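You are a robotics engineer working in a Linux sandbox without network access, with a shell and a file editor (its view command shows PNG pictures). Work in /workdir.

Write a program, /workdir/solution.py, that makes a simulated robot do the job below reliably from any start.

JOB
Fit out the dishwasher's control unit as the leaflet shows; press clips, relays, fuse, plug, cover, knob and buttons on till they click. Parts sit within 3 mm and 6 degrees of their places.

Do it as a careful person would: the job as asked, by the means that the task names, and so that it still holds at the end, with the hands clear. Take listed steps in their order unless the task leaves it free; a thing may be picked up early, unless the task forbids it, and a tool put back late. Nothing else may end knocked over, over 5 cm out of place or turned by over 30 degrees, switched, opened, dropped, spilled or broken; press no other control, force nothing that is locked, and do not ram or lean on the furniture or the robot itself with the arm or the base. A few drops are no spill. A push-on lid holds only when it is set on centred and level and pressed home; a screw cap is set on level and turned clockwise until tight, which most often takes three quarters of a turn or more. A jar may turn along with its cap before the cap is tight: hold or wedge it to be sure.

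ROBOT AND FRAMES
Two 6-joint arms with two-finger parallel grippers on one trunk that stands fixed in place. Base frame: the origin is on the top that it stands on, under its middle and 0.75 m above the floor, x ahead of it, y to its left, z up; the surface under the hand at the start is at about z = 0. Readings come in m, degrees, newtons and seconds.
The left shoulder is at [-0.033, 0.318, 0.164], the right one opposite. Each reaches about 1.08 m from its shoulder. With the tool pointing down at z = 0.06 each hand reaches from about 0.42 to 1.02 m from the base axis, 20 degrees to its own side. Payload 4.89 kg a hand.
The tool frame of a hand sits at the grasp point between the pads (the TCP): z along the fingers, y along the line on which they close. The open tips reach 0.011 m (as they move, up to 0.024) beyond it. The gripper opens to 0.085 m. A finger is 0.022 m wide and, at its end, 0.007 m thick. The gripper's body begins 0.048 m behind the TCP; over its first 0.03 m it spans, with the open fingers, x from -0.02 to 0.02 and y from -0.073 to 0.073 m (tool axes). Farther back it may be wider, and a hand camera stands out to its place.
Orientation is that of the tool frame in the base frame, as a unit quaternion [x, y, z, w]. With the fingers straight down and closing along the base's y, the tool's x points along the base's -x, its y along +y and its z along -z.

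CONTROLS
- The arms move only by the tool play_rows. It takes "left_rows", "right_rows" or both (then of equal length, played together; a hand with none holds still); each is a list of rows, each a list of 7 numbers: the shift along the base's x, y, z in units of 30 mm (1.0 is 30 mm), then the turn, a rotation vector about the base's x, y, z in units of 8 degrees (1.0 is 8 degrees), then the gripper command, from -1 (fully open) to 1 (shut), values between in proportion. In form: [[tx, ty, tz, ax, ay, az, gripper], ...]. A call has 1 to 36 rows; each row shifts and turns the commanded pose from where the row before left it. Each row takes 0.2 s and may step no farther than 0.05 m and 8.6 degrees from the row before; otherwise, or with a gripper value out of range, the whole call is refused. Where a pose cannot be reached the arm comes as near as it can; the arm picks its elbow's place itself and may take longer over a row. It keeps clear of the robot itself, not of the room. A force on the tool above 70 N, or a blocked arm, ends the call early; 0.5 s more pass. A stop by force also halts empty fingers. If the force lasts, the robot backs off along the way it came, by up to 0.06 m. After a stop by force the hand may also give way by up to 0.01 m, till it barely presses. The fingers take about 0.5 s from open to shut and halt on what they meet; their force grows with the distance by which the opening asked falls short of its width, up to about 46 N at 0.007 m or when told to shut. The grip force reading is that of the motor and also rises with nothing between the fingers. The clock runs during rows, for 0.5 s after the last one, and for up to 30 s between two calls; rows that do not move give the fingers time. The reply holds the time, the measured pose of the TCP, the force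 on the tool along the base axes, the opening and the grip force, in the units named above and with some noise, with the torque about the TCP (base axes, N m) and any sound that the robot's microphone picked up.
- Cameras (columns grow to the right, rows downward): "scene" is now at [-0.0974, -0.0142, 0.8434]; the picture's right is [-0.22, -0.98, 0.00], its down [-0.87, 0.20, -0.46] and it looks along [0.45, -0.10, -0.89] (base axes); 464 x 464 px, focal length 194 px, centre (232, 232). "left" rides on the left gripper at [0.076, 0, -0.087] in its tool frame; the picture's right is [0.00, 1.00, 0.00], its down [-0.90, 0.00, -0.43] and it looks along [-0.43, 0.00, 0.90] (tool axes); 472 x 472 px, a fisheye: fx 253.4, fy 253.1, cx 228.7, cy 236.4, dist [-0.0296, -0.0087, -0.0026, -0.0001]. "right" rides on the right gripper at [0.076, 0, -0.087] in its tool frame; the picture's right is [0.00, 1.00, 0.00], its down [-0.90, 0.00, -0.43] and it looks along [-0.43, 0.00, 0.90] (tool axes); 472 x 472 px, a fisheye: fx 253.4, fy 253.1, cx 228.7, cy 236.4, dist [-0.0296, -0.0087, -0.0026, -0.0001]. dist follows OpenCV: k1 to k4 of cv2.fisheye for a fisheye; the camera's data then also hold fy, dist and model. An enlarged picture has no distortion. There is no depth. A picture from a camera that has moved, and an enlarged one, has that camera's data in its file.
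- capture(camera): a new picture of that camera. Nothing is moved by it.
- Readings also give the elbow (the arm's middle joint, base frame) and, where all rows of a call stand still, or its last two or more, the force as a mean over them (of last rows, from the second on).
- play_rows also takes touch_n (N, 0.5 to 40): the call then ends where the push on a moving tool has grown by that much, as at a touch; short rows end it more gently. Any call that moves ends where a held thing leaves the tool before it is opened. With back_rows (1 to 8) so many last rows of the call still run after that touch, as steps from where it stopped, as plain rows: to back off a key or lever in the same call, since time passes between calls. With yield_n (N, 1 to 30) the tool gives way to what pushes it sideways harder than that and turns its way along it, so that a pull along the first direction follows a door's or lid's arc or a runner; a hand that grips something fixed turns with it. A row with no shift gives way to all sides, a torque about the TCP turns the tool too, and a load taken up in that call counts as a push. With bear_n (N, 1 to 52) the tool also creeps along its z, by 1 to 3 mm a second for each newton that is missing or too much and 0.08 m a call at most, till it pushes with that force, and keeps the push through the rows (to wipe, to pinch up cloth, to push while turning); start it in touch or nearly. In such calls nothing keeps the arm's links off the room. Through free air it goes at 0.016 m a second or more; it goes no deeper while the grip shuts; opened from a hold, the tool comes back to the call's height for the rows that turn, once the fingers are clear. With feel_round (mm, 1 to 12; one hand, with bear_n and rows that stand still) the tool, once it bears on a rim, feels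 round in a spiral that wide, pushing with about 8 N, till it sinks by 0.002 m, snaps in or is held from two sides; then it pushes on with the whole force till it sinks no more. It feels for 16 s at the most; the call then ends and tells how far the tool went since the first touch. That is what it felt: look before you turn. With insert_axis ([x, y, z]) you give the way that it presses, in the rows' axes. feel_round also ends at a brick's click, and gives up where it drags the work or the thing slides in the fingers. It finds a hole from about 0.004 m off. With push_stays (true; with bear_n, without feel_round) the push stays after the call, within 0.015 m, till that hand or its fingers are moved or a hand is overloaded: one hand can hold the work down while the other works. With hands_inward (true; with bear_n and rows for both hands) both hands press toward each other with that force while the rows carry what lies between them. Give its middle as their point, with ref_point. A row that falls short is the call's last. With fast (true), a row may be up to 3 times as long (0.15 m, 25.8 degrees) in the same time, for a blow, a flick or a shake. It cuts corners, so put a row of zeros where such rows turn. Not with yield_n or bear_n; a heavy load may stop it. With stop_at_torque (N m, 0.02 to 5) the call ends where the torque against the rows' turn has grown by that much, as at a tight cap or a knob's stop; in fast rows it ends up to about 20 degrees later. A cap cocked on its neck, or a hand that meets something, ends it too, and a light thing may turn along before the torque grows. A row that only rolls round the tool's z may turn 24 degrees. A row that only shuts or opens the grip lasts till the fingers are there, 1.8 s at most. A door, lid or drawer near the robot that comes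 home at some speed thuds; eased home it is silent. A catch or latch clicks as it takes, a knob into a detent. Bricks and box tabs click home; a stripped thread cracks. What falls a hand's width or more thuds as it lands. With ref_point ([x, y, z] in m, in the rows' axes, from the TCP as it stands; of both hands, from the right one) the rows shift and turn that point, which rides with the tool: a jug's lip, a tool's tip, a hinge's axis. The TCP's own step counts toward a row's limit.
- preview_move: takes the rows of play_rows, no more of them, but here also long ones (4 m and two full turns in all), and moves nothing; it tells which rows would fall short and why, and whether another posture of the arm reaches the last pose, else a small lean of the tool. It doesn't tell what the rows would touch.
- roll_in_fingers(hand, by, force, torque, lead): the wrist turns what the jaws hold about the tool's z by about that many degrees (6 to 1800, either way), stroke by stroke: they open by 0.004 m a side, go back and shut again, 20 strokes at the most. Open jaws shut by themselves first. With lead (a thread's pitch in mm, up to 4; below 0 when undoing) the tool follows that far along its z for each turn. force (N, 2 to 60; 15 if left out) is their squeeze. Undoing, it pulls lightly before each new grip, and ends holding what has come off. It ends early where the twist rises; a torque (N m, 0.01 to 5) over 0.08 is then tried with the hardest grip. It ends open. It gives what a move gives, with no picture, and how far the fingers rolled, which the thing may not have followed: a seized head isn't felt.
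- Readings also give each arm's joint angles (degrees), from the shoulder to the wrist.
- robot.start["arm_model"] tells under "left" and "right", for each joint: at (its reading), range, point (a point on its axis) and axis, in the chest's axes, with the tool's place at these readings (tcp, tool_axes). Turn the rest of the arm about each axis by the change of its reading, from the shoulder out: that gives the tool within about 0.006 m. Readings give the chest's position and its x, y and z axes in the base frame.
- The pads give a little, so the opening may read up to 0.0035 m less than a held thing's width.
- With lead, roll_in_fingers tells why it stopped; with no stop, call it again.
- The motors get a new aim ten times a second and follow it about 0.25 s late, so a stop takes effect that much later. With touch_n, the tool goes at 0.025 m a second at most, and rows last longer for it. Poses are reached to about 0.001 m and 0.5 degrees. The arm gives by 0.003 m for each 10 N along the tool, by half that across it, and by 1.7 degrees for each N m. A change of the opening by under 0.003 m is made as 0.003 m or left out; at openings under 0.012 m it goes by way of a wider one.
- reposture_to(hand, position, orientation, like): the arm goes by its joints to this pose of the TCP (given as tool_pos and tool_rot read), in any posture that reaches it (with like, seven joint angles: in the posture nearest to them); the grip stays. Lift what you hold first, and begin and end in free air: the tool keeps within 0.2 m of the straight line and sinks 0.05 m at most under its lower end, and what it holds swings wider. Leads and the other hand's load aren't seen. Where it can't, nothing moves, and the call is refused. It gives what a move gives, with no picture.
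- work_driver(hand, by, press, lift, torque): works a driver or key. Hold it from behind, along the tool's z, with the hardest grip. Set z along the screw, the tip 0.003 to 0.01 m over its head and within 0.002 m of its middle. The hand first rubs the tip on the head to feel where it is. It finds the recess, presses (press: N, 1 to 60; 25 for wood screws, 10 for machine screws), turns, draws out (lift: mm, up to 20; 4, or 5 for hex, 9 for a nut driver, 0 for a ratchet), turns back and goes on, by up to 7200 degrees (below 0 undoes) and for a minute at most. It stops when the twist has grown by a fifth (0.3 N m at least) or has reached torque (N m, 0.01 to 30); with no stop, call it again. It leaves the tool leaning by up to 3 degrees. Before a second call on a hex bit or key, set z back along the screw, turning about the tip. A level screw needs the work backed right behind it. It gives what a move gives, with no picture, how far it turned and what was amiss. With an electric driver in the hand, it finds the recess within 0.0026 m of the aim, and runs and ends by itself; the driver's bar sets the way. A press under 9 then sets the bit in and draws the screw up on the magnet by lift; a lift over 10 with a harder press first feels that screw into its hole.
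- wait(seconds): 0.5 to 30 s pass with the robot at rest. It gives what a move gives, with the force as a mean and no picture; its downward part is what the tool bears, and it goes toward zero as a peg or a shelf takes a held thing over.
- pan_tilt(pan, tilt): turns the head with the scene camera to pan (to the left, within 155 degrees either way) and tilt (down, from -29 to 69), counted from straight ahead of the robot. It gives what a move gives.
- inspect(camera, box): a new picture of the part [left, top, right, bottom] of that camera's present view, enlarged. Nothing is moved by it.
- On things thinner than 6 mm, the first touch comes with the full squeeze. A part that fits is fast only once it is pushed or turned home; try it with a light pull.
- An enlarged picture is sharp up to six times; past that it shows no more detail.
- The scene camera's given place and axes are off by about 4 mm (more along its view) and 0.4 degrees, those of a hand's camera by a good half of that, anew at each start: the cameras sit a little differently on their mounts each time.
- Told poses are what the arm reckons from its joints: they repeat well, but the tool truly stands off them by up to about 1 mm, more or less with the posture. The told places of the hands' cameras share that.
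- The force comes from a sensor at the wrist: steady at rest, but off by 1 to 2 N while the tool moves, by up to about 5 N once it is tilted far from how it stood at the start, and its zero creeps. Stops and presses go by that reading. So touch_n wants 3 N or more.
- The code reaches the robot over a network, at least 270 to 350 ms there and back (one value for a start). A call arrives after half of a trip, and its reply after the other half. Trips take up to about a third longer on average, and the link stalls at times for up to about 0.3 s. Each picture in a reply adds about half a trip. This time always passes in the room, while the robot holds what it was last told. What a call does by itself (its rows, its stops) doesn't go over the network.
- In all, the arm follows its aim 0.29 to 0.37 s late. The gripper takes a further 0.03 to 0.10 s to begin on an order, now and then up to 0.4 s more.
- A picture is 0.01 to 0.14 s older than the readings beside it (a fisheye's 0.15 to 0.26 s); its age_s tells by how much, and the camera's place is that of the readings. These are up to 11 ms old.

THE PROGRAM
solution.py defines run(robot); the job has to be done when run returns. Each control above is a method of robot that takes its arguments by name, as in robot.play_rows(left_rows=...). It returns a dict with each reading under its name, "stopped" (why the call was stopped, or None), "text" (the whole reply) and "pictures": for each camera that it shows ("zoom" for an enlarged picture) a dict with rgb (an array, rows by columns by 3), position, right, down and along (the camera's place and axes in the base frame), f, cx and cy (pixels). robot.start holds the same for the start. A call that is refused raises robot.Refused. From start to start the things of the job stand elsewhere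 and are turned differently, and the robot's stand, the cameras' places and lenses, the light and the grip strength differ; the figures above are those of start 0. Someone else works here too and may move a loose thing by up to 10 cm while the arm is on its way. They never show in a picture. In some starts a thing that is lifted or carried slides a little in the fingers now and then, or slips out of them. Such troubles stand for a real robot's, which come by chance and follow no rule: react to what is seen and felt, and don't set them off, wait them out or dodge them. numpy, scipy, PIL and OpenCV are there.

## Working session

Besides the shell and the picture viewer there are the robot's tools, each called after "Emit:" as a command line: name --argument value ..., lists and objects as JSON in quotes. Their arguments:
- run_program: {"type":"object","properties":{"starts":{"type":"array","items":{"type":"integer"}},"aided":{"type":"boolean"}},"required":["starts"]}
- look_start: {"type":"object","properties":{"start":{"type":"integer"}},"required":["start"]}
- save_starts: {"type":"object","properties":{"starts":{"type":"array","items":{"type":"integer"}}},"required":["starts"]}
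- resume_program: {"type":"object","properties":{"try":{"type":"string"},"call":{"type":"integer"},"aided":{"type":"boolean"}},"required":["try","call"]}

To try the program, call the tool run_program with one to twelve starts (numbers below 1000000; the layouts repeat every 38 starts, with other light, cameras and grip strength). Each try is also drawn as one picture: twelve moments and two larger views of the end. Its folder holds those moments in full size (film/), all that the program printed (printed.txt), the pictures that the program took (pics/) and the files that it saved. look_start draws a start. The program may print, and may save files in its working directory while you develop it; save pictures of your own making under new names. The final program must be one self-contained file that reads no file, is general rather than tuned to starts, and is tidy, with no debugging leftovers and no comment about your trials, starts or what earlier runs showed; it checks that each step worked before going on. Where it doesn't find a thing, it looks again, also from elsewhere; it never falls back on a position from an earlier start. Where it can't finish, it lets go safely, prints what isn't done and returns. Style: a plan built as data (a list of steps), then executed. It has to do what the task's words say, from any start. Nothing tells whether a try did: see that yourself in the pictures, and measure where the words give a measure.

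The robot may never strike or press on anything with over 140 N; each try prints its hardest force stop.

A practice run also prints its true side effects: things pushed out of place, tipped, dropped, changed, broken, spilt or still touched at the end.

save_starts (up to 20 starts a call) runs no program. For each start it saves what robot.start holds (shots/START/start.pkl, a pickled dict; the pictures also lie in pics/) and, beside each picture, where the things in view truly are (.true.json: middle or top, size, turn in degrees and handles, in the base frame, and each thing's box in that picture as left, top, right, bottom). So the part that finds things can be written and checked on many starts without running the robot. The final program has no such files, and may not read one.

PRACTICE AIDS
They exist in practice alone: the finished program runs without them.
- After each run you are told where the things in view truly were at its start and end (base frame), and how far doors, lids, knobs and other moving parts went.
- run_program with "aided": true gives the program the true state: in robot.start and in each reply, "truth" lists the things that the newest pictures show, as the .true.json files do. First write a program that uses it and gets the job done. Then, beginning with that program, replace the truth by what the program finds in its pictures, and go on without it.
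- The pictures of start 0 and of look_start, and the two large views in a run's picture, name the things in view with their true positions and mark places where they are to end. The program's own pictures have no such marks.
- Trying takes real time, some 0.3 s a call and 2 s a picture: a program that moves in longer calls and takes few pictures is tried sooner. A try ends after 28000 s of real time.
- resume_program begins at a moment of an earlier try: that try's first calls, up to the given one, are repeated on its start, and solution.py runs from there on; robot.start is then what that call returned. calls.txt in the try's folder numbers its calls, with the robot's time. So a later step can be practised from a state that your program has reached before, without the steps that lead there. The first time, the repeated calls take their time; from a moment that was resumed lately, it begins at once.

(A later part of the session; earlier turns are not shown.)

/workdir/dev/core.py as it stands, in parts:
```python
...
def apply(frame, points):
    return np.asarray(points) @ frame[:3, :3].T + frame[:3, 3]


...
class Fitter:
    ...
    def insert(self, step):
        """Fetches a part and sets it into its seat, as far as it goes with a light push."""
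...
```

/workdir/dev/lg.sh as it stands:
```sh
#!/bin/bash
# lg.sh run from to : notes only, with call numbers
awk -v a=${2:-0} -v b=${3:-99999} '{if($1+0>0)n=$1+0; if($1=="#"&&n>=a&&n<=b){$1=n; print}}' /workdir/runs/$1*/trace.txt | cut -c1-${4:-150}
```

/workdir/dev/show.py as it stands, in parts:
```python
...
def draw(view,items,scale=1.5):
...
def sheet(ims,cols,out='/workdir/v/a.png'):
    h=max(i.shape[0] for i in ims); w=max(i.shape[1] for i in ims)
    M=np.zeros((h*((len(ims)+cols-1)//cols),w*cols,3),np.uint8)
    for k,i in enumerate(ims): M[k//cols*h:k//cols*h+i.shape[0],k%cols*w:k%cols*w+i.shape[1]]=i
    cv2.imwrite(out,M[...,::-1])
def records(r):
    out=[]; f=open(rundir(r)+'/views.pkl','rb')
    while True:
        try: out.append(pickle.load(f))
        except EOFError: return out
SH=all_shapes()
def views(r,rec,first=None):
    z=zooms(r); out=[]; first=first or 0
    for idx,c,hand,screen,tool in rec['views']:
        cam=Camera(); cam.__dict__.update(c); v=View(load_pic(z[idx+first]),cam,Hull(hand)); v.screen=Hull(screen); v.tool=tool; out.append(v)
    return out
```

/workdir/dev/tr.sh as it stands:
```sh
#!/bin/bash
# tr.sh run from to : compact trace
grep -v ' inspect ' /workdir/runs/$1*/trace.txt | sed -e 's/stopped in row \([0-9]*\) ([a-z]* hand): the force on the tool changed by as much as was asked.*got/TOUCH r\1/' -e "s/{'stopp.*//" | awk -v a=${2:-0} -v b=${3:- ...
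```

```bash
cd /workdir && for s in 1 3 8 13 15 27 32; do echo == $s; dev/tr.sh 025_start$s 0 9999 200 | awk '/STEP second clip/{on=1} /STEP plug/{on=0} on' | grep -E "bear_n|confirm .*(relay|fuse|plug)|TROUBLE|short" | grep -A2 -B1 "'bear_n': 9" | grep -v '^--' | cut -c1-170; done | head -130
```

```text
== 1
/workdir/runs/025_start1/trace.txt:#   short 4.9
/workdir/runs/025_start1/trace.txt:246 t462.7 l n5 {'bear_n': 9, 'yield_n': 2} p[296.6, -1.4, 71.0] f[0.9, 2.7, 8.2] g16.8  
/workdir/runs/025_start1/trace.txt:#   confirm first blue relay 0.59 err[0.3, 4.3, 0.6] lean0/13 yaw-90/-90.0
/workdir/runs/025_start1/trace.txt:#   short 2.8
/workdir/runs/025_start1/trace.txt:#   short 4.3
/workdir/runs/025_start1/trace.txt:299 t552.1 l n5 {'bear_n': 9, 'yield_n': 2} p[296.2, -37.5, 70.5] f[-1.4, -0.2, 8.5] g16.8  
/workdir/runs/025_start1/trace.txt:#   confirm second blue relay 0.77 err[-0.2, -0.4, 0.4] lean0/5 yaw-90/-90.0
/workdir/runs/025_start1/trace.txt:#   short 0.6
/workdir/runs/025_start1/trace.txt:#   short 4.6
/workdir/runs/025_start1/trace.txt:387 t703.4 l n5 {'bear_n': 9, 'yield_n': 2} p[296.1, -79.8, 73.5] f[0.5, 2.4, 7.7] g20.8  {'stops so far': '1, the hardest at 70 N'}
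/workdir/runs/025_start1/trace.txt:#   confirm orange relay 0.96 err[0.1, 0.1, -0.0] lean0/0 yaw90/90.0
/workdir/runs/025_start1/trace.txt:#   short 0.4
/workdir/runs/025_start1/trace.txt:#   short 5.3
/workdir/runs/025_start1/trace.txt:465 t858.7 l n5 {'bear_n': 9, 'yield_n': 2} p[256.2, 0.8, 69.0] f[-1.8, 2.8, 9.0] g12.9  {'stops so far': '1, the hardest at 70 N'}
/workdir/runs/025_start1/trace.txt:#   confirm fuse 0.95 err[0.4, -0.7, 1.1] lean0/0 yaw90/90.0
/workdir/runs/025_start1/trace.txt:#   short -0.8
/workdir/runs/025_start1/trace.txt:#   short 3.8
/workdir/runs/025_start1/trace.txt:496 t907.7 l n5 {'bear_n': 9, 'yield_n': 2} p[267.2, -117.7, 65.0] f[0.2, 0.0, 6.7] g15.8  {'stops so far': '1, the hardest at 70 N'}
/workdir/runs/025_start1/trace.txt:#   confirm plug 0.97 err[0.3, -0.2, -0.2] lean0/1 yaw90/-91.0
/workdir/runs/025_start1/trace.txt:#   short -0.0
/workdir/runs/025_start13/trace.txt:#   short 5.2
/workdir/runs/025_start13/trace.txt:260 t473.8 l n5 {'bear_n': 9, 'yield_n': 2} p[299.3, -80.1, 69.9] f[1.2, -1.5, 9.0] g16.7  
/workdir/runs/025_start13/trace.txt:#   confirm first blue relay 0.59 err[-0.7, 0.6, -0.0] lean1/9 yaw86/90.0
/workdir/runs/025_start13/trace.txt:#   short 0.9
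/workdir/runs/025_start13/trace.txt:#   short 5.8
/workdir/runs/025_start13/trace.txt:317 t584.9 l n5 {'bear_n': 9, 'yield_n': 2} p[298.6, -119.1, 69.9] f[1.2, 1.5, 7.7] g16.7  
/workdir/runs/025_start13/trace.txt:#   confirm second blue relay 0.53 err[0.3, 1.8, 0.1] lean0/13 yaw83/90.0
/workdir/runs/025_start13/trace.txt:#   short 1.5
/workdir/runs/025_start13/trace.txt:#   short 5.4
/workdir/runs/025_start13/trace.txt:415 t755.7 r n5 {'bear_n': 9, 'yield_n': 2} p[299.4, -159.7, 72.6] f[0.3, -1.6, 8.5] g20.7  
/workdir/runs/025_start13/trace.txt:#   confirm orange relay 0.9 err[-0.6, -0.3, -0.1] lean0/1 yaw90/-90.0
/workdir/runs/025_start13/trace.txt:#   short -0.0
/workdir/runs/025_start13/trace.txt:#   short 5.5
/workdir/runs/025_start13/trace.txt:483 t879.5 r n5 {'bear_n': 9, 'yield_n': 2} p[259.5, -78.3, 66.8] f[-1.5, -1.6, 9.0] g12.7  
/workdir/runs/025_start13/trace.txt:#   confirm fuse 0.53 err[-0.7, 1.8, 0.7] lean0/22 yaw90/-90.0
/workdir/runs/025_start13/trace.txt:#   short 2.2
/workdir/runs/025_start13/trace.txt:#   short 3.5
/workdir/runs/025_start13/trace.txt:515 t936.4 r n5 {'bear_n': 9, 'yield_n': 2} p[271.0, -197.7, 63.8] f[-0.2, -1.4, 8.4] g16.0  
/workdir/runs/025_start13/trace.txt:#   confirm plug 0.87 err[-0.9, 0.0, -0.9] lean1/1 yaw-90/-90.0
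/workdir/runs/025_start13/trace.txt:#   short 0.5
/workdir/runs/025_start15/trace.txt:#   short 4.3
/workdir/runs/025_start15/trace.txt:326 t592.3 l n5 {'bear_n': 9, 'yield_n': 2} p[302.7, -79.0, 69.0] f[0.0, -0.2, 8.5] g16.8  
/workdir/runs/025_start15/trace.txt:#   confirm first blue relay 0.96 err[-0.1, 0.4, -0.2] lean0/0 yaw90/90.0
/workdir/runs/025_start15/trace.txt:#   short 0.7
/workdir/runs/025_start15/trace.txt:#   short 4.8
/workdir/runs/025_start15/trace.txt:395 t716.2 l n5 {'bear_n': 9, 'yield_n': 2} p[302.2, -117.4, 69.7] f[-2.6, -0.7, 8.8] g16.8  
/workdir/runs/025_start15/trace.txt:#   confirm second blue relay 0.53 err[0.6, -1.4, 0.9] lean1/18 yaw99/-90.0
/workdir/runs/025_start15/trace.txt:#   short 2.6
/workdir/runs/025_start15/trace.txt:#   short 6.5
/workdir/runs/025_start15/trace.txt:471 t859.6 r n5 {'bear_n': 9, 'yield_n': 2} p[301.4, -157.6, 74.1] f[1.9, -2.1, 8.2] g20.9  
/workdir/runs/025_start15/trace.txt:#   confirm orange relay 0.93 err[-0.2, -0.7, 2.1] lean0/0 yaw89/-91.0
/workdir/runs/025_start15/trace.txt:#   short -1.0
/workdir/runs/025_start15/trace.txt:#   short 4.1
/workdir/runs/025_start15/trace.txt:539 t988.2 r n5 {'bear_n': 9, 'yield_n': 2} p[261.6, -78.9, 67.1] f[1.7, -2.6, 9.3] g12.7  
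/workdir/runs/025_start15/trace.txt:#   confirm fuse 0.86 err[-0.1, -0.8, -0.3] lean1/2 yaw90/-90.0
/workdir/runs/025_start15/trace.txt:#   short 0.9
/workdir/runs/025_start15/trace.txt:#   short 3.2
/workdir/runs/025_start15/trace.txt:564 t1030.6 r n5 {'bear_n': 9, 'yield_n': 2} p[274.4, -196.4, 63.9] f[0.8, -1.7, 8.0] g16.0  
/workdir/runs/025_start15/trace.txt:#   confirm plug 0.96 err[0.1, 0.2, -1.3] lean0/0 yaw89/-91.0
/workdir/runs/025_start15/trace.txt:#   short 1.5
== 3
/workdir/runs/025_start3/trace.txt:#   short 6.4
/workdir/runs/025_start3/trace.txt:267 t483.5 l n5 {'bear_n': 9, 'yield_n': 2} p[300.4, -78.7, 70.3] f[-2.5, -0.2, 7.3] g16.8  
/workdir/runs/025_start3/trace.txt:#   confirm first blue relay 0.52 err[0.8, -2.0, 0.3] lean0/19 yaw-80/-90.0
/workdir/runs/025_start3/trace.txt:# TROUBLE first blue relay: the first blue relay does not stand right on its seat
/workdir/runs/025_start3/trace.txt:#   short 5.4
/workdir/runs/025_start3/trace.txt:301 t537.2 r n5 {'bear_n': 9, 'yield_n': 2} p[299.8, -79.7, 70.9] f[-1.7, 2.2, 7.9] g16.8  
/workdir/runs/025_start3/trace.txt:#   confirm first blue relay 0.7 err[-0.3, -0.6, 0.7] lean0/20 yaw-91/-90.0
/workdir/runs/025_start3/trace.txt:#   short 3.4
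/workdir/runs/025_start3/trace.txt:#   short 4.9
/workdir/runs/025_start3/trace.txt:356 t636.6 l n5 {'bear_n': 9, 'yield_n': 2} p[299.6, -117.5, 69.7] f[-1.1, 2.7, 9.7] g16.8  
/workdir/runs/025_start3/trace.txt:#   confirm second blue relay 0.52 err[0.8, -1.4, -0.2] lean0/19 yaw-81/-90.0
/workdir/runs/025_start3/trace.txt:#   short 3.0
/workdir/runs/025_start3/trace.txt:#   short 8.0
/workdir/runs/025_start3/trace.txt:411 t729.2 r n5 {'bear_n': 9, 'yield_n': 2} p[299.1, -157.9, 76.4] f[0.1, 0.8, 8.1] g20.6  
/workdir/runs/025_start3/trace.txt:#   confirm orange relay 0.88 err[0.2, -1.0, 2.9] lean1/1 yaw90/-90.0
/workdir/runs/025_start3/trace.txt:#   short -2.3
/workdir/runs/025_start3/trace.txt:#   short 4.2
/workdir/runs/025_start3/trace.txt:437 t772.5 r n5 {'bear_n': 9, 'yield_n': 2} p[259.2, -78.3, 69.8] f[1.5, -0.3, 6.9] g12.9  
/workdir/runs/025_start3/trace.txt:#   confirm fuse 0.85 err[0.2, -1.0, -0.4] lean1/2 yaw90/-90.0
/workdir/runs/025_start3/trace.txt:#   short 1.0
/workdir/runs/025_start3/trace.txt:#   short 5.9
/workdir/runs/025_start3/trace.txt:551 t965.9 r n5 {'bear_n': 9, 'yield_n': 2} p[271.6, -196.7, 66.2] f[0.5, -2.4, 8.8] g16.1  {'stops so far': '1, the hardest at 70 N'}
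/workdir/runs/025_start3/trace.txt:#   confirm plug 0.95 err[0.2, 0.6, 0.0] lean0/1 yaw-90/-90.0
/workdir/runs/025_start3/trace.txt:#   short 0.5
/workdir/runs/025_start32/trace.txt:#   short 6.0
/workdir/runs/025_start32/trace.txt:282 t521.3 l n5 {'bear_n': 9, 'yield_n': 2} p[301.6, -79.7, 70.1] f[-2.6, -0.8, 10.2] g16.7  
/workdir/runs/025_start32/trace.txt:#   confirm first blue relay 0.55 err[0.3, -2.1, 0.6] lean0/20 yaw-83/-91.0
/workdir/runs/025_start32/trace.txt:#   short 2.1
/workdir/runs/025_start32/trace.txt:#   short 5.7
/workdir/runs/025_start32/trace.txt:393 t712.0 r n5 {'bear_n': 9, 'yield_n': 2} p[301.2, -116.0, 69.9] f[-1.0, -1.5, 8.6] g16.7  {'stops so far': '1, the hardest at 84 N'
/workdir/runs/025_start32/trace.txt:#   confirm second blue relay 0.62 err[-0.1, -3.2, 0.5] lean0/18 yaw89/-91.0
/workdir/runs/025_start32/trace.txt:#   short 3.1
/workdir/runs/025_start32/trace.txt:#   short 4.5
/workdir/runs/025_start32/trace.txt:467 t841.1 r n5 {'bear_n': 9, 'yield_n': 2} p[300.9, -158.1, 71.2] f[0.3, -2.1, 8.2] g21.1  {'stops so far': '1, the hardest at 84 N'}
/workdir/runs/025_start32/trace.txt:#   confirm orange relay 0.92 err[0.3, -0.2, -0.4] lean0/1 yaw89/-91.0
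/workdir/runs/025_start32/trace.txt:#   short 0.5
/workdir/runs/025_start32/trace.txt:#   short 5.3
/workdir/runs/025_start32/trace.txt:520 t933.9 r n5 {'bear_n': 9, 'yield_n': 2} p[260.3, -77.2, 66.1] f[-1.2, 1.1, 8.0] g12.9  {'stops so far': '1, the hardest at 84 N'}
/workdir/runs/025_start32/trace.txt:#   confirm fuse 0.92 err[0.3, 0.0, -0.3] lean0/0 yaw-91/-91.0
/workdir/runs/025_start32/trace.txt:#   short -0.0
/workdir/runs/025_start32/trace.txt:#   short 3.9
/workdir/runs/025_start32/trace.txt:552 t985.0 r n5 {'bear_n': 9, 'yield_n': 2} p[271.8, -195.5, 63.5] f[-0.2, 1.1, 8.6] g16.0  {'stops so far': '1, the hardest at 84 N'}
/workdir/runs/025_start32/trace.txt:#   confirm plug 0.96 err[-0.0, 0.2, -0.5] lean0/1 yaw89/-91.0
/workdir/runs/025_start32/trace.txt:#   short 0.3
== 8
#   short 5.6
250 t492.4 r n5 {'bear_n': 9, 'yield_n': 2} p[301.0, -90.0, 69.1] f[-1.8, 0.1, 7.9] g16.8  
#   confirm first blue relay 0.64 err[0.7, 1.7, 0.8] lean1/18 yaw89/-90.0
#   short 3.8
#   short 5.2
306 t605.8 l n5 {'bear_n': 9, 'yield_n': 2} p[300.9, -129.2, 69.8] f[-0.1, -0.9, 6.7] g16.8  
# TROUBLE second blue relay: the second blue relay is not where it was
#   confirm second blue relay 0.96 err[0.0, 0.7, 0.6] lean22/23 yaw-90/-90.0
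#   short 5.9
334 t657.6 r n5 {'bear_n': 9, 'yield_n': 2} p[300.9, -127.6, 70.9] f[0.4, -2.6, 7.7] g16.8  
#   confirm second blue relay 0.62 err[-0.4, -2.9, 0.9] lean0/23 yaw-91/-91.0
#   short 3.9
#   short 5.1
443 t871.3 l n5 {'bear_n': 9, 'yield_n': 2} p[300.7, -171.6, 76.5] f[-2.1, -0.2, 8.1] g20.7  
#   confirm orange relay 0.92 err[-0.1, -0.1, -0.4] lean0/2 yaw88/89.0
#   short 0.5
#   short 5.6
498 t974.9 r n5 {'bear_n': 9, 'yield_n': 2} p[260.8, -88.2, 67.5] f[-1.1, 0.9, 8.2] g12.9  
#   confirm fuse 0.51 err[0.0, 2.6, 0.6] lean0/21 yaw90/-90.0
#   short 2.9
#   short 4.4
530 t1034.8 r n5 {'bear_n': 9, 'yield_n': 2} p[272.8, -207.5, 64.9] f[0.8, 1.4, 7.8] g15.9  
#   confirm plug 0.92 err[0.4, 0.5, 0.0] lean0/0 yaw-91/-91.0
```

```bash
cd /workdir && dev/tr.sh 025_start1/ 305 312 330 2>/dev/null | head -20; for p in "1 305 312" "3 441 449" "32 289 297"; do set -- $p; echo == $1; grep -v ' inspect ' runs/025_start$1/trace.txt | awk -v a=$2 -v b=$3 '{if($1+0>0)n=$1+0; if(n>=a&&n<=b)print}' | cut -c1-420; done
```

```text
== 1
306 t563.3 l n14 {'touch_n': 5.0} p[295.4, -39.0, 84.7] f[-0.1, 0.6, 0.7] g0.0 stopped in row 14 (left hand): the force on the tool changed by as much as was asked; the commanded pose now lies on the row's line, as far along as the tool got {'stopped in row 14 (left hand)': "the force on the tool changed by as much as was asked; the commanded pose now lies on the row's line, as far along as the tool got"}
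#   short 0.6
307 t565.2 l n5 {'bear_n': 20, 'yield_n': 2} p[295.9, -37.8, 83.6] f[-0.8, 2.0, 17.3] g0.0  
308 t567.2 l n5 {'bear_n': 36, 'yield_n': 2} p[295.8, -37.3, 83.3] f[-1.6, 4.3, 33.9] g0.0  
309 t569.1 l n5 {'bear_n': 52, 'yield_n': 2} p[295.6, -36.3, 79.5] f[-0.8, 1.1, 2.2] g0.0 stopped in row 5 (left hand): the force on the tool passed its limit at 70 N (the readings are from after the stop); the commanded pose is now the measured one {'heard': 'snap', 'stops so far': '1, the hardest at 70 N', 'stopped in row 5 (left hand)': 'the force on the tool passed its limit at 70 N (the readings are from after t
# TROUBLE second blue relay: the left hand was stopped: stopped in row 5 (left hand): the force on the tool passed its limit at 70 N (the readings are from after the stop); the commanded pose is now the measured one
310 t571.1 l n5  p[295.4, -35.8, 129.4] f[0.7, 1.5, 0.1] g0.0  {'stops so far': '1, the hardest at 70 N'}
312 t576.4 l n20  p[361.0, -140.3, 222.0] f[-0.4, 0.9, 0.3] g0.0  {'stops so far': '1, the hardest at 70 N'}
== 3
442 t779.3 r n5  p[259.3, -78.2, 129.7] f[0.0, -1.0, 0.2] g0.0  
#   confirm fuse 0.85 err[0.2, -1.0, -0.4] lean1/2 yaw90/-90.0
444 t783.5 r n14 {'touch_n': 5.0} p[259.4, -78.2, 80.8] f[-0.6, -1.1, 0.9] g0.0 stopped in row 14 (right hand): the force on the tool changed by as much as was asked; the commanded pose now lies on the row's line, as far along as the tool got {'stopped in row 14 (right hand)': "the force on the tool changed by as much as was asked; the commanded pose now lies on the row's line, as far along as the tool got"}
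#   short 1.0
445 t785.4 r n5 {'bear_n': 20, 'yield_n': 2} p[259.4, -78.2, 80.6] f[-1.1, -3.0, 18.7] g0.0  
446 t787.1 r n5 {'bear_n': 36, 'yield_n': 2} p[259.8, -78.8, 76.4] f[0.2, -1.1, 1.1] g0.0 stopped in row 5 (right hand): the force on the tool passed its limit at 70 N (the readings are from after the stop); the commanded pose is now the measured one {'heard': 'snap', 'stops so far': '1, the hardest at 70 N', 'stopped in row 5 (right hand)': 'the force on the tool passed its limit at 70 N (the readings are from after
# TROUBLE fuse: the right hand was stopped: stopped in row 5 (right hand): the force on the tool passed its limit at 70 N (the readings are from after the stop); the commanded pose is now the measured one
447 t789.3 r n6  p[259.2, -79.2, 126.5] f[-0.8, 0.2, -0.9] g0.0  {'stops so far': '1, the hardest at 70 N'}
449 t794.3 r n19  p[365.1, -218.2, 221.0] f[-0.6, -0.1, -1.1] g0.0  {'stops so far': '1, the hardest at 70 N'}
== 32
289 t537.0 r n19  p[301.3, -80.2, 133.6] f[0.2, -0.2, 0.2] g0.0  
#   confirm first blue relay 0.55 err[0.3, -2.1, 0.6] lean0/20 yaw-83/-91.0
291 t541.3 r n14 {'touch_n': 5.0} p[302.2, -77.0, 86.4] f[-0.2, 0.1, 1.8] g0.0 stopped in row 14 (right hand): the force on the tool changed by as much as was asked; the commanded pose now lies on the row's line, as far along as the tool got {'stopped in row 14 (right hand)': "the force on the tool changed by as much as was asked; the commanded pose now lies on the row's line, as far along as the tool got"}
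#   short 2.1
292 t543.2 r n5 {'bear_n': 20, 'yield_n': 2} p[302.0, -77.9, 85.7] f[-0.6, -2.6, 16.6] g0.0  
293 t545.2 r n5 {'bear_n': 36, 'yield_n': 2} p[302.2, -81.1, 82.7] f[-1.1, 0.2, 34.2] g0.0  
294 t546.7 r n5 {'bear_n': 52, 'yield_n': 2} p[302.4, -83.7, 79.4] f[0.0, 0.4, 2.7] g0.0 stopped in row 4 (right hand): the force on the tool passed its limit at 84 N (the readings are from after the stop); the commanded pose is now the measured one {'heard': 'snap', 'stops so far': '1, the hardest at 84 N', 'stopped in row 4 (right hand)': 'the force on the tool passed its limit at 84 N (the readings are from after 
# TROUBLE first blue relay: the right hand was stopped: stopped in row 4 (right hand): the force on the tool passed its limit at 84 N (the readings are from after the stop); the commanded pose is now the measured one
295 t548.8 r n6  p[301.8, -84.2, 128.4] f[-0.1, 0.1, -0.4] g0.0  {'stops so far': '1, the hardest at 84 N'}
297 t551.9 r n9  p[365.1, -218.7, 221.9] f[-0.3, 0.4, 0.2] g0.0  {'stops so far': '1, the hardest at 84 N'}
```

```bash
cd /workdir && sed -i 's#/workdir/runs/$1\*/trace.txt#/workdir/runs/$1/trace.txt#' dev/tr.sh dev/lg.sh && for s in 1 3 8 13 15 20 27 32; do echo == $s; awk '/^# +move/{m=$4" "$5" "$6} /bear_n/{ if($0~/heard/){ match($0,/bear_n.: [0-9]+/); printf "%s:%s ", m, substr($0,RSTART+9,RLENGTH-9)} } END{print ""}' runs/025_start$s/trace.txt | sed -e 's/ w[0-9]*//g' -e 's/ o[0-9]*//g'; done; grep -h -o "'heard': [^}]*" runs/025_*/trace.txt | sed 's/[0-9.]\+/N/g' | sort | uniq -c | sort -rn | head -20
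```

```text
== 1
first clip:20 second clip:20 first blue relay:36 second blue relay:52range relay:36 fuse:20 plug:20 cover:20 knob:36 green button:36 red button:20 
== 3
first clip:36 second clip:20 first blue relay:36 second blue relay:36range relay:36 fuse:36 plug:36 cover:36 knob:36 green button:20 red button:20 
== 8
first clip:20 second clip:20 first blue relay:36 second blue relay:36range relay:36 fuse:36 plug:20 cover:36 knob:20 green button:36 red button:20 
== 13
first clip:20 second clip:36 first blue relay:36 second blue relay:36range relay:36 fuse:36 plug:20 cover:20 knob:9 green button:36 red button:20 
== 15
first clip:20 second clip:20 first blue relay:36 second blue relay:36range relay:36 fuse:20 plug:20 cover:36 knob:36 green button:36 
== 20
first clip:20 second clip:20 
== 27
first clip:36 second clip:20 first blue relay:36 second blue relay:36range relay:36 fuse:20 plug:20 cover:20 knob:20 green button:36 red button:20 
== 32
first clip:36 second clip:20 first blue relay:52 second blue relay:36range relay:36 fuse:36 plug:20 cover:36 green button:20 red button:20 
     56 'heard': 'snap'
     19 'heard': 'snap', 'stops so far': 'N, the hardest at N N'
      2 'heard': 'snap', 'stops so far': 'N, the hardest at N N', 'stopped in row N (right hand)': 'the force on the tool passed its limit at N N (the readings are from after the stop); the commanded pose is now the measured one'
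      1 'heard': 'snap', 'stops so far': 'N, the hardest at N N', 'stopped in row N (right hand)': "the force on the tool changed by as much as was asked; the commanded pose now lies on the row's line, as far along as the tool got"
      1 'heard': 'snap', 'stops so far': 'N, the hardest at N N', 'stopped in row N (left hand)': 'the force on the tool passed its limit at N N (the readings are from after the stop); the commanded pose is now the measured one'
```

```bash
cd /workdir && dev/lg.sh 025_start15 105 200 160; echo; dev/lg.sh 025_start15 620 690 160; echo; dev/lg.sh 025_start3 610 660 160
```

```text
107 examine card 2 0.25 err[-0.2, -0.4, 0.1] lean12/12 yaw-112/-112.0
109 move r card w14 o28 lean 12>0 up0 to [ 269. -137. 24.] 0.1s
114 confirm card 0.66 err[-0.5, 0.2, -1.0] lean12/12 yaw-112/-112.0
115 short -0.2
120 grip [0. 0. 0.] [0. 0. 0.] err[-0.3, 0.1, -1.5] lean0/0 yaw-90/-90.0
121 TROUBLE card: the housing is not where it was
124 short 0.1
132 examine housing 2 0.7 err[0.3, 0.3, -0.2] lean0/0 yaw-90/-90.0
140 examine card 2 0.25 err[0.4, -0.6, 0.1] lean12/12 yaw-112/-113.0
142 move r card w14 o28 lean 12>0 up0 to [ 269. -137. 24.] 0.1s
147 confirm card 0.67 err[-0.0, -0.3, -0.3] lean12/12 yaw-113/-113.0
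148 short 0.1
153 grip [0. 0. 0.] [0. 0. 0.] err[-0.3, -0.4, -1.1] lean0/1 yaw-90/-90.0
154 TROUBLE card: the housing is not where it was
157 short 0.2
165 examine housing 2 0.71 err[0.3, 0.2, -0.2] lean0/0 yaw-90/-90.0
173 examine card 2 0.24 err[-0.5, -0.7, 0.1] lean12/12 yaw-112/-112.0
175 move r card w14 o28 lean 12>0 up0 to [ 269. -137. 24.] 0.1s
180 confirm card 0.7 err[-0.7, -0.2, 0.2] lean12/12 yaw-112/-112.0
181 short 0.5
186 grip [0. 0. 0.] [0. 0. 0.] err[-0.6, 0.0, -0.5] lean0/1 yaw-90/-90.0
187 confirm housing 1.46 err[0.3, 0.6, -0.2] lean0/0 yaw-90/-90.0
188 short 9.4
197 examine card 2 0.7 err[-0.3, 0.1, -0.1] lean0/0 yaw-90/-90.0
197 STEP card True saved s2 00:12:08 cpu42

621 examine knob 2 [0.75 0.27] err[-0.1, 0.2, -0.0] lean0/0 yaw-90/-90.0
621 move r knob w32 o46 lean 0>0 up0 to [ 233. -106. 69.] 0.1s
626 confirm knob 0.77 err[-0.2, 0.2, -0.0] lean0/0 yaw-97/-90.0
627 short -0.5
632 grip [0. 0. 0.] [0. 0. 0.] err[-0.8, 0.3, -0.2] lean0/0 yaw-90/-83.0
633 confirm cover 0.92 err[-0.3, 0.5, -0.0] lean0/0 yaw-90/-90.0
634 short 6.4
641 TROUBLE knob: the knob is not where it was
647 examine knob 2 [0.73 0.26] err[0.2, 0.2, -0.9] lean0/0 yaw-90/-83.0
651 confirm knob 0.71 err[0.2, -0.1, -0.9] lean0/0 yaw-94/-83.0
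652 short 1.2
655 pressed True
657 confirm cover 0.8 err[-0.3, 0.6, 1.0] lean0/0 yaw-90/-90.0
657 confirm knob 0.68 err[-0.7, -0.4, 0.0] lean0/0 yaw-94/-83.0
657 STEP knob True saved s11 00:31:47 cpu84
663 examine green button 2 [0.96 0.36] err[0.0, 0.5, -0.5] lean0/0 yaw-90/-90.0
663 move r green button w18 o32 lean 0>0 up0 to [ 232. -153. 69.] 0.1s
668 confirm green button 0.82 err[-0.1, 0.6, -0.5] lean0/0 yaw-90/-90.0
669 short -0.7
674 grip [0. 0. 0.] [0. 0. 0.] err[-0.5, 0.1, -0.3] lean0/1 yaw-90/-90.0
675 confirm cover 0.94 err[-0.0, 0.8, 0.7] lean0/0 yaw-90/-90.0
676 short 6.0
683 confirm green button 0.84 err[-0.0, 0.0, 0.0] lean0/0 yaw-92/-90.0
684 short 0.6
687 pressed True
689 confirm cover 0.91 err[0.2, 0.7, 0.4] lean0/0 yaw-90/-90.0
689 confirm green button 0.79 err[-0.6, 0.5, 0.5] lean1/0 yaw-92/-90.0
689 STEP green button True saved s12 00:33:08 cpu86

614 confirm knob 0.8 err[-0.2, 0.4, -0.1] lean0/0 yaw-92/-90.0
615 short -0.3
620 grip [0. 0. 0.] [0. 0. 0.] err[-0.2, 0.3, 0.2] lean0/1 yaw-90/-88.0
621 confirm cover 0.89 err[-0.1, 0.9, -0.7] lean0/0 yaw-90/-90.0
622 short 7.0
629 TROUBLE knob: the knob is not where it was
635 examine knob 2 [0.75 0.33] err[-0.4, 0.2, -0.7] lean0/0 yaw-90/-90.0
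639 confirm knob 0.84 err[-0.0, 0.1, -0.8] lean0/0 yaw-90/-90.0
640 short 0.8
643 pressed True
645 confirm cover 0.85 err[-0.3, 0.6, -0.7] lean0/0 yaw-90/-90.0
645 confirm knob 0.76 err[-0.8, 0.2, -0.1] lean0/0 yaw-86/-90.0
645 STEP knob True saved s11 00:30:56 cpu90
651 examine green button 2 [0.99 0.39] err[0.5, 0.3, -0.5] lean0/0 yaw-90/-90.0
651 move r green button w18 o32 lean 0>0 up0 to [ 229. -154. 68.] 0.1s
656 confirm green button 0.84 err[0.1, 0.4, -0.5] lean0/0 yaw-92/-90.0
657 short -0.3
```

```bash
cd /workdir && cat src/d_vision.py; cat dev/show.py
```

```text
# ------------------------------------------------------------------ vision

def told_pose(picture):
    axes = np.array([picture['right'], picture['down'], picture['along']]).T
    return pose(picture['position'], Rotation.from_matrix(axes).as_matrix())


class Camera:
    """What is known of a hand's camera: how it sits on its mount, and how it renders colours."""

    def __init__(self):
        self.mount_error, self.grey, self.hue_shift = np.eye(4), np.full(3, 100.0), 0.0

    def hsv(self, rgb):
        hsv = cv2.cvtColor(np.float32(rgb / self.grey), cv2.COLOR_RGB2HSV)
        hsv[..., 0] = (hsv[..., 0] + self.hue_shift + 30) % 360 - 30
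        return hsv

    def balance(self, views):
        """Takes the grey table and the wooden board in the views as colour references."""
        pixels = np.vstack([view.rgb[::4, ::4].reshape(-1, 3) for view in views])
        dull = (np.ptp(pixels, axis=1) < 0.3 * pixels.max(1)) & (pixels.mean(1) > 40)
        self.grey, self.hue_shift = np.median(pixels[dull], axis=0), 0.0
        hue, saturation, value = self.hsv(pixels[None])[0].T
        self.hue_shift = 31 - np.median(hue[(np.abs(hue - 31) < 15) & (saturation > 0.3) & (value > 0.8)])


class View:
    """An enlarged (undistorted) picture, with its camera and the hull of the hand that took it."""

    def __init__(self, picture, camera, hand):
        self.rgb = np.asarray(picture['rgb'], np.float32)
        self.camera, self.hand, self.screen = camera, hand, hand
        self.told = told_pose(picture)
        self.focal = float(picture['f'])
        self.centre = np.array([picture['cx'], picture['cy']]) - 0.5
        self.tone = cv2.GaussianBlur(np.sqrt(self.rgb + 12) * 16, (0, 0), 0.8)

    def signs(self):
        """Per pixel: how well it fits each colour, then the doubled direction of an edge through it."""
        hsv = self.camera.hsv(cv2.GaussianBlur(self.rgb, (0, 0), 1.0))
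        softness = np.float32([3, 0.12, 0.3])
        colours = [np.clip(np.minimum(hsv - low, high - hsv) / softness + 0.5, 0, 1).prod(2)
                   for low, high in np.float32(list(COLOURS.values())).transpose(0, 2, 1)]
        dx, dy = (cv2.Sobel(self.tone, -1, *order, scale=1 / 8) for order in ((1, 0), (0, 1)))
        doubled = np.dstack([(dy * dy - dx * dx).sum(2), -2 * (dx * dy).sum(2)])
        strength = np.clip((np.sqrt(np.linalg.norm(doubled, axis=2)) - 1.8) / 4, 0, 1)
        thin = cv2.Canny(np.int16(dx * 100), np.int16(dy * 100), 100, 120, L2gradient=True) > 0
        return np.dstack(colours + [unit(doubled) * (strength * thin)[..., None]])

    def past(self, hull):
        """Tells the view what else is in the way, beside the hand."""
        self.screen = Hull.joined([self.hand, hull])
        return self

    @property
    def pose(self):
        return self.told @ self.camera.mount_error

    @property
    def eye(self):
        return self.pose[:3, 3]

    def project(self, points):
        local = apply(inv(self.pose), points)
        return local[..., :2] / np.maximum(local[..., 2:], 1e-3) * self.focal + self.centre

    def shows(self, points, border=4):
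        pixels = self.project(points)
        inside = ((pixels > border) & (pixels < np.array(self.rgb.shape[1::-1]) - 1 - border)).all(-1)
        inside[inside] = ~self.screen.hides(points[inside], self.eye, skin=-1.0 * MM)
        return inside

    def pixel_size(self, points):
        return (points - self.eye) @ self.pose[:3, 2] / self.focal

    def edge_normals(self, points, ways):
        along = unit(self.project(points + ways * MM) - self.project(points))
        return np.c_[-along[:, 1], along[:, 0]]

    def find_edges(self, points, ways, reach):
        """For each model edge point: the pixel of the best image edge near it, its normal and its strength."""
        pixels, normals = self.project(points), self.edge_normals(points, ways)
        span = max(reach / np.median(self.pixel_size(points)), 2.0)
        steps = np.arange(-np.ceil(span) - 1.5, np.ceil(span) + 1.6, 0.5)
        profile = 0
        for aside in (-1.5, 0, 1.5):
            grid = (pixels + aside * normals[:, ::-1] * [1, -1])[:, None] + normals[:, None] * steps[:, None]
            profile += cv2.remap(self.tone, *np.float32(grid).transpose(2, 0, 1), cv2.INTER_LINEAR,
                                 borderMode=cv2.BORDER_REPLICATE) / 3
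        slope, steps = np.linalg.norm(profile[:, 2:] - profile[:, :-2], axis=2), steps[1:-1]
        peaks = np.where((slope[:, 1:-1] >= slope[:, :-2]) & (slope[:, 1:-1] > slope[:, 2:]), slope[:, 1:-1], 0)
        best = np.argmax(np.sqrt(peaks) * np.exp(-0.5 * (steps[1:-1] / span) ** 2), axis=1)
        rows = np.arange(len(points))
        before, peak, after = (slope[rows, best + k] for k in range(3))
        offset = steps[best + 1] + 0.25 * np.clip((after - before) / np.maximum(2 * peak - before - after, 1e-6), -1, 1)
        return pixels + normals * offset[:, None], normals, np.clip((peaks[rows, best] - 2.0) / 5.0, 0, 1)


def match_edges(shape, frame, view, reach):
    """The model's visible edge points, paired with the edges that the view shows near them."""
    seen, points = shape.edges_facing(apply(inv(frame), view.eye))
    seen[seen] = view.shows(apply(frame, points[seen]))
    if seen.sum() < 6:
        return None
    world = apply(frame, points[seen])
    found, normals, strength = view.find_edges(world, shape.edges[seen, 3:6] @ frame[:3, :3].T, reach)
    return points[seen], found, normals * view.pixel_size(world)[:, None], strength


def refine(shape, frame, views, reaches=(3, 2, 1.2, 0.8, 0.6), stiff=(0, 0, 0, 0, 0, 0), axes=np.eye(3),
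           calibrate=False):
    """Fits a pose to the edges in the views; returns it with the share of edges that agree.

    stiff holds the shifts along, and the turns about, the axes to the first guess
    (1 is nearly fixed). With calibrate, the mount error of the views' camera is
    fitted too. Each view may also lie a little aside, since an arm knows its place only so well.
    """
    pivot, start = pose(apply(frame, shape.middle), axes), frame
    scale = np.r_[[MM] * 3, [MM / shape.radius] * 3, [MM] * 3, [MM / 0.2] * 3, [MM] * 2 * len(views)]
    prior = np.r_[np.array(stiff) * 40 + 0.05, [0.3] * 6, [4.0] * 2 * len(views)]
    free = np.flatnonzero([True] * 6 + [calibrate] * 6 + [len(views) > 1] * 2 * len(views))
    mounts, state, agree = [view.camera.mount_error for view in views], np.zeros(len(prior)), 0.0

    def unpack(values):
        """The thing's pose as each view's camera, where it is told to be, sees it."""
        values = values * scale
        placed = pivot @ twist(values[:6]) @ inv(pivot) @ start
        cameras = [view.told @ mount @ twist(values[6:12]) @ shift(*aside)
                   for view, mount, aside in zip(views, mounts, values[12:].reshape(-1, 2))]
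        return placed, [view.pose @ inv(camera) @ placed for view, camera in zip(views, cameras)]

    def misfit(values):
        return np.concatenate([((view.project(apply(seen, match[0])) - match[1]) * match[2]).sum(1)
                               for view, seen, match in zip(views, unpack(values)[1], matches) if match]) / MM

    for reach in reaches:
        matches = [match_edges(shape, seen, view, reach * MM) for view, seen in zip(views, unpack(state)[1])]
        if not any(matches):
            return start, 0.0
        strength = np.concatenate([match[3] for match in matches if match])
        error = misfit(state)
        jacobian = np.array([misfit(state + 0.01 * step) - error for step in np.eye(len(state))[free]]).T / 0.01
        change = np.zeros(len(free))
        for _ in range(5):
            weight = strength / (1 + ((error + jacobian @ change) / (0.4 * reach)) ** 2) ** 2
            normal = jacobian.T @ (jacobian * weight[:, None]) + np.diag(prior[free] ** 2)
            change = -np.linalg.solve(normal, jacobian.T @ (error * weight) + (prior ** 2 * state)[free])
        state[free] += change
        agree = np.mean(strength * np.exp(-0.5 * ((error + jacobian @ change) / max(0.4, 0.5 * reach)) ** 2))
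    if calibrate:
        views[0].camera.mount_error = mounts[0] @ twist((state * scale)[6:12])
    return unpack(state)[0], agree / shape.clarity
import sys,pickle,json,glob,time; sys.path.insert(0,'/workdir/dev')
from core import *
from PIL import Image
np.set_printoptions(suppress=True,linewidth=200,precision=2)
def rundir(r):
    return glob.glob(f'/workdir/runs/{r}*')[0] if not r.startswith('/') else r
def zooms(r): return sorted(glob.glob(rundir(r)+'/pics/*_zoom.png'),key=lambda f:int(f.split('/')[-1].split('_')[0]))
def load_pic(f):
    d=json.load(open(f[:-4]+'.json')); d['rgb']=np.array(Image.open(f).convert('RGB')); return d
def draw(view,items,scale=1.5):
    im=cv2.resize(np.uint8(view.rgb),None,fx=scale,fy=scale,interpolation=cv2.INTER_CUBIC)
    for shape,frame in items:
        m=match_edges(shape,frame,view,.6*MM)
        if m is None: continue
        px=view.project(apply(frame,m[0])); e=np.abs(((px-m[1])*m[2]).sum(1))/MM
        for p,s,d in zip(px,m[3],e):
            c=(0,255,0) if s>.5 and d<.45 else (255,255,0) if d<.45 and s>0 else (255,0,0)
            cv2.circle(im,tuple(np.int32(((p+.5)*scale-.5)*16)),14,c,-1,cv2.LINE_AA,4)
    return im
def sheet(ims,cols,out='/workdir/v/a.png'):
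    h=max(i.shape[0] for i in ims); w=max(i.shape[1] for i in ims)
    M=np.zeros((h*((len(ims)+cols-1)//cols),w*cols,3),np.uint8)
    for k,i in enumerate(ims): M[k//cols*h:k//cols*h+i.shape[0],k%cols*w:k%cols*w+i.shape[1]]=i
    cv2.imwrite(out,M[...,::-1])
def records(r):
    out=[]; f=open(rundir(r)+'/views.pkl','rb')
    while True:
        try: out.append(pickle.load(f))
        except EOFError: return out
SH=all_shapes()
def views(r,rec,first=None):
    z=zooms(r); out=[]; first=first or 0
    for idx,c,hand,screen,tool in rec['views']:
        cam=Camera(); cam.__dict__.update(c); v=View(load_pic(z[idx+first]),cam,Hull(hand)); v.screen=Hull(screen); v.tool=tool; out.append(v)
    return out
```

```bash
cd /workdir && cat > /tmp/s1.py <<'E'
import sys; sys.path.insert(0,'/workdir/dev')
from show import *
ims=[]
for r,ns in (('/workdir/runs/025_start15',(121,641)),('/workdir/runs/025_start3',(629,))):
    R=records(r)
    for n in ns:
        rec=[x for x in R if x['n']==n and x['kind']=='refine'][-1]
        v=views(r,rec)[0]; s=SH[rec['name']]
        print(r,n,rec['name'],rec['res'][1],(rec['res'][0][:3,3]-rec['prior'][:3,3])*1e3,[ (t['centre'],t.get('tilt')) for t in rec['truth'] if t['name'].startswith(rec['name'])], apply(rec['prior'],s.middle))
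        ims+= [draw(v,[(s,rec['prior'])],1.2),draw(v,[(s,rec['res'][0])],1.2)]
sheet(ims,2)
E
python /tmp/s1.py
```

```text
/workdir/runs/025_start15 121 housing 0.0 [0. 0. 0.] [] [ 0.27 -0.12  0.03]
/workdir/runs/025_start15 641 knob 0.2955412904527745 [0.44 0.3  0.01] [] [ 0.23 -0.11  0.08]
/workdir/runs/025_start3 629 knob 0.3468384274805168 [ 0.41 -0.52  0.01] [] [ 0.23 -0.11  0.08]
```

View /workdir/v/a.png

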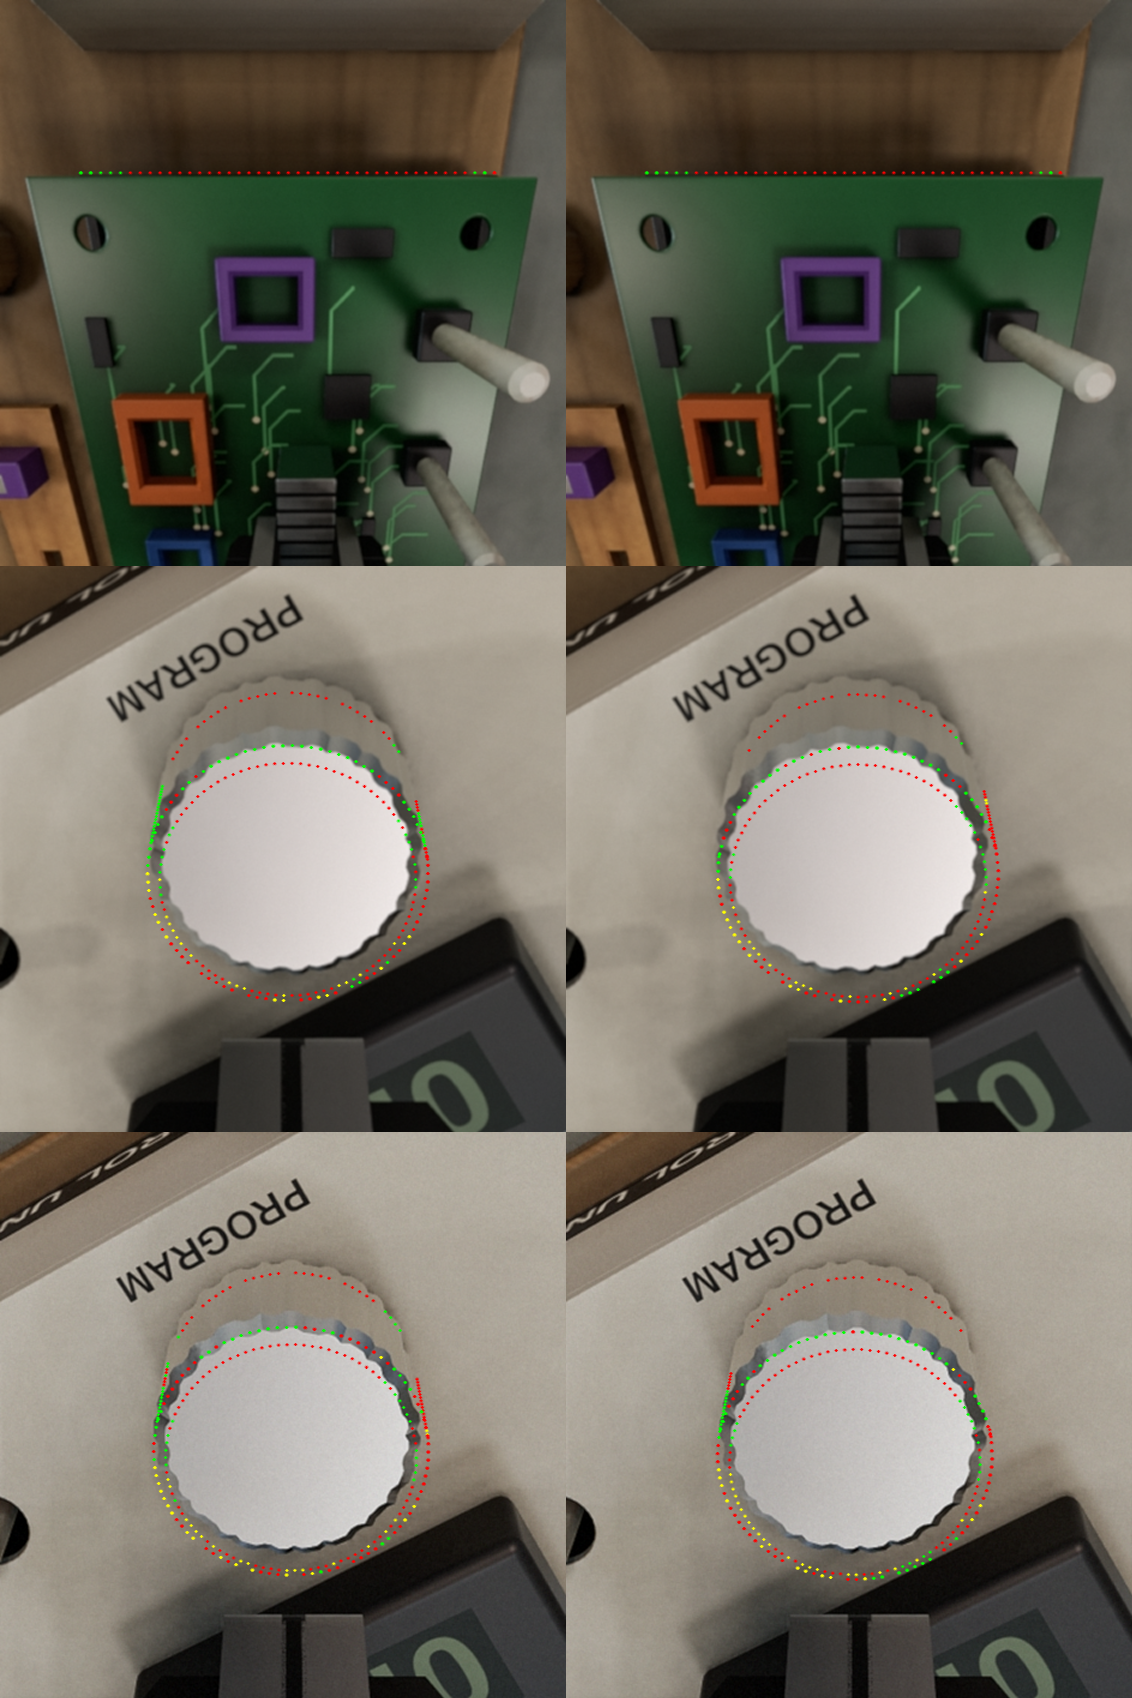

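```bash
cd /workdir && dev/lg.sh 025_start13 335 385 150; echo; dev/tr.sh 025_start3 488 503 170; dev/lg.sh 025_start3 504 548 150; echo; dev/tr.sh 025_start8 548 557 170;  dev/lg.sh 025_start8 558 600 150; dev/lg.sh 025_start8 355 385 150
```

```text
337 examine orange relay 2 [0.77 0.31] err[-0.5, -0.5, -1.0] lean90/90 yaw123/122.0
343 examine fuse 2 [0.87 0.26] err[-0.3, -0.2, -0.5] lean90/90 yaw70/70.0
343 move r orange relay w28 o35 lean 20>0 up90 to [ 381. -368. 19.] 1.4s
349 confirm orange relay 0.86 err[-0.6, -0.3, -1.0] lean90/90 yaw122/122.0
350 short 0.2
352 TROUBLE orange relay: the fingers did not get hold of the orange relay
359 examine orange relay 2 [0.85 0.54] err[-0.7, -0.3, -0.8] lean98/98 yaw-140/35.0
359 move r orange relay w21 o35 lean 8>0 up90 to [ 381. -428. 23.] 1.7s
365 confirm orange relay 0.89 err[-0.7, -0.5, -0.8] lean98/98 yaw-141/35.0
366 short -0.2
371 grip [0. 0. 0.] [0. 0. 0.] err[-0.6, 0.1, -0.4] lean90/90 yaw-138/1.0
372 short -0.9
380 examine orange relay 2 [0.87 0.29] err[-0.6, 0.2, -0.0] lean90/90 yaw-71/-174.0
380 move r orange relay w21 o35 lean 30>60 up0 to [ 395. -360. 9.] 0.3s

488 t851.1 r n8  p[410.3, -71.7, 108.6] f[0.0, -1.0, -0.1] g0.0  {'stops so far': '1, the hardest at 70 N'}
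# examine plug 2 [0.93 0.44] err[0.2, 0.3, 0.0] lean0/0 yaw-90/-90.0
#   move r plug w16 o30 lean 0>0 up0 to [ 271. -197.   27.] 0.1s
493 t861.5 r n32  p[384.8, -127.9, 94.2] f[-0.5, -0.5, 0.8] g30.1  {'stops so far': '1, the hardest at 70 N'}
#   confirm plug 0.97 err[-0.1, 0.4, 0.0] lean0/0 yaw-90/-90.0
495 t865.5 r n13 {'touch_n': 5.0} p[385.1, -127.1, 45.8] f[-0.6, -0.5, 0.7] g30.1  {'stops so far': '1, the hardest at 70 N'}
#   short 0.8
496 t867.4 r n3  p[385.0, -127.1, 45.8] f[-0.5, -0.7, 0.3] g16.1  {'stops so far': '1, the hardest at 70 N'}
497 t869.3 r n5  p[384.7, -127.4, 95.6] f[-0.4, -0.2, -0.7] g16.1  {'stops so far': '1, the hardest at 70 N'}
499 t871.4 r n8  p[294.8, -182.3, 125.4] f[0.1, -0.6, -0.4] g0.0 stopped in row 5 (right hand): the held thing left the tool; the commanded pose is now the measured one {
# TROUBLE plug: the plug slipped out
501 t879.5 r n34  p[384.6, -236.2, 122.3] f[0.1, -0.4, 0.3] g0.0  {'stops so far': '1, the hardest at 70 N'}
505 examine plug FAILED [0.25 0.01] err[-60.1, -36.3, 17.1] lean0/0 yaw-90/-90.0
531 examine plug 2 [0.92 0.42] err[0.4, 0.4, -0.0] lean0/0 yaw-90/-90.0
537 examine card 2 0.86 err[0.3, 0.5, -0.4] lean0/0 yaw-90/-90.0
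537 move r plug w16 o30 lean 0>0 up0 to [ 271. -196. 27.] 0.1s
542 confirm plug 0.97 err[0.1, 0.3, 0.0] lean0/0 yaw-91/-90.0
543 short 0.2
548 grip [0. 0. 0.] [0. 0. 0.] err[-0.1, -0.2, 0.1] lean0/0 yaw-90/-90.0

551 t1074.1 r n19  p[273.8, -374.6, 123.5] f[0.1, 0.3, -0.5] g41.7  
#   confirm cover 0.91 err[0.2, -0.4, -0.7] lean0/0 yaw-90/-90.0
553 t1078.7 r n14 {'touch_n': 5.0} p[273.4, -375.4, 72.1] f[0.5, 0.5, -0.4] g41.7  
#   short -0.3
554 t1080.5 r n3  p[273.3, -375.3, 72.3] f[-0.3, -0.1, 1.7] g27.9  
555 t1082.4 r n5  p[273.0, -375.1, 122.2] f[0.1, 0.3, -1.0] g0.0 stopped in row 5 (right hand): the held thing left the tool; the commanded pose is now the measured one 
# TROUBLE cover: the cover slipped out
557 t1087.9 r n20  p[365.7, -458.7, 207.3] f[-0.1, 0.4, -0.8] g0.0  
561 examine cover 2 0.74 err[-0.4, -0.3, -0.8] lean0/0 yaw-90/-90.0
561 move r cover w28 o42 lean 0>0 up0 to [ 268. -130. 28.] 0.0s
566 confirm cover 0.89 err[0.0, -0.5, -0.9] lean0/0 yaw-90/-90.0
567 short -0.1
572 grip [0. 0. 0.] [0. 0. 0.] err[0.2, 0.0, -0.3] lean0/0 yaw-90/-90.0
573 short 2.3
581 examine cover 2 0.87 err[0.2, -0.0, -0.5] lean0/0 yaw-90/-90.0
585 short 1.3
588 pressed True
595 examine cover 2 0.86 err[0.0, -0.3, -0.6] lean0/0 yaw-90/-90.0
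595 STEP cover True saved s10 00:31:15 cpu88
358 examine fuse 2 [0.83 0.15] err[0.6, 0.0, -0.5] lean90/90 yaw-89/-89.0
360 move l orange relay w28 o35 lean 20>70 up0 to [355. 199. 9.] 0.6s
366 TROUBLE orange relay: the orange relay is not where it was
372 examine orange relay FAILED [0.1 0. ] err[4.2, -50.8, -0.5] lean90/90 yaw126/126.0
```

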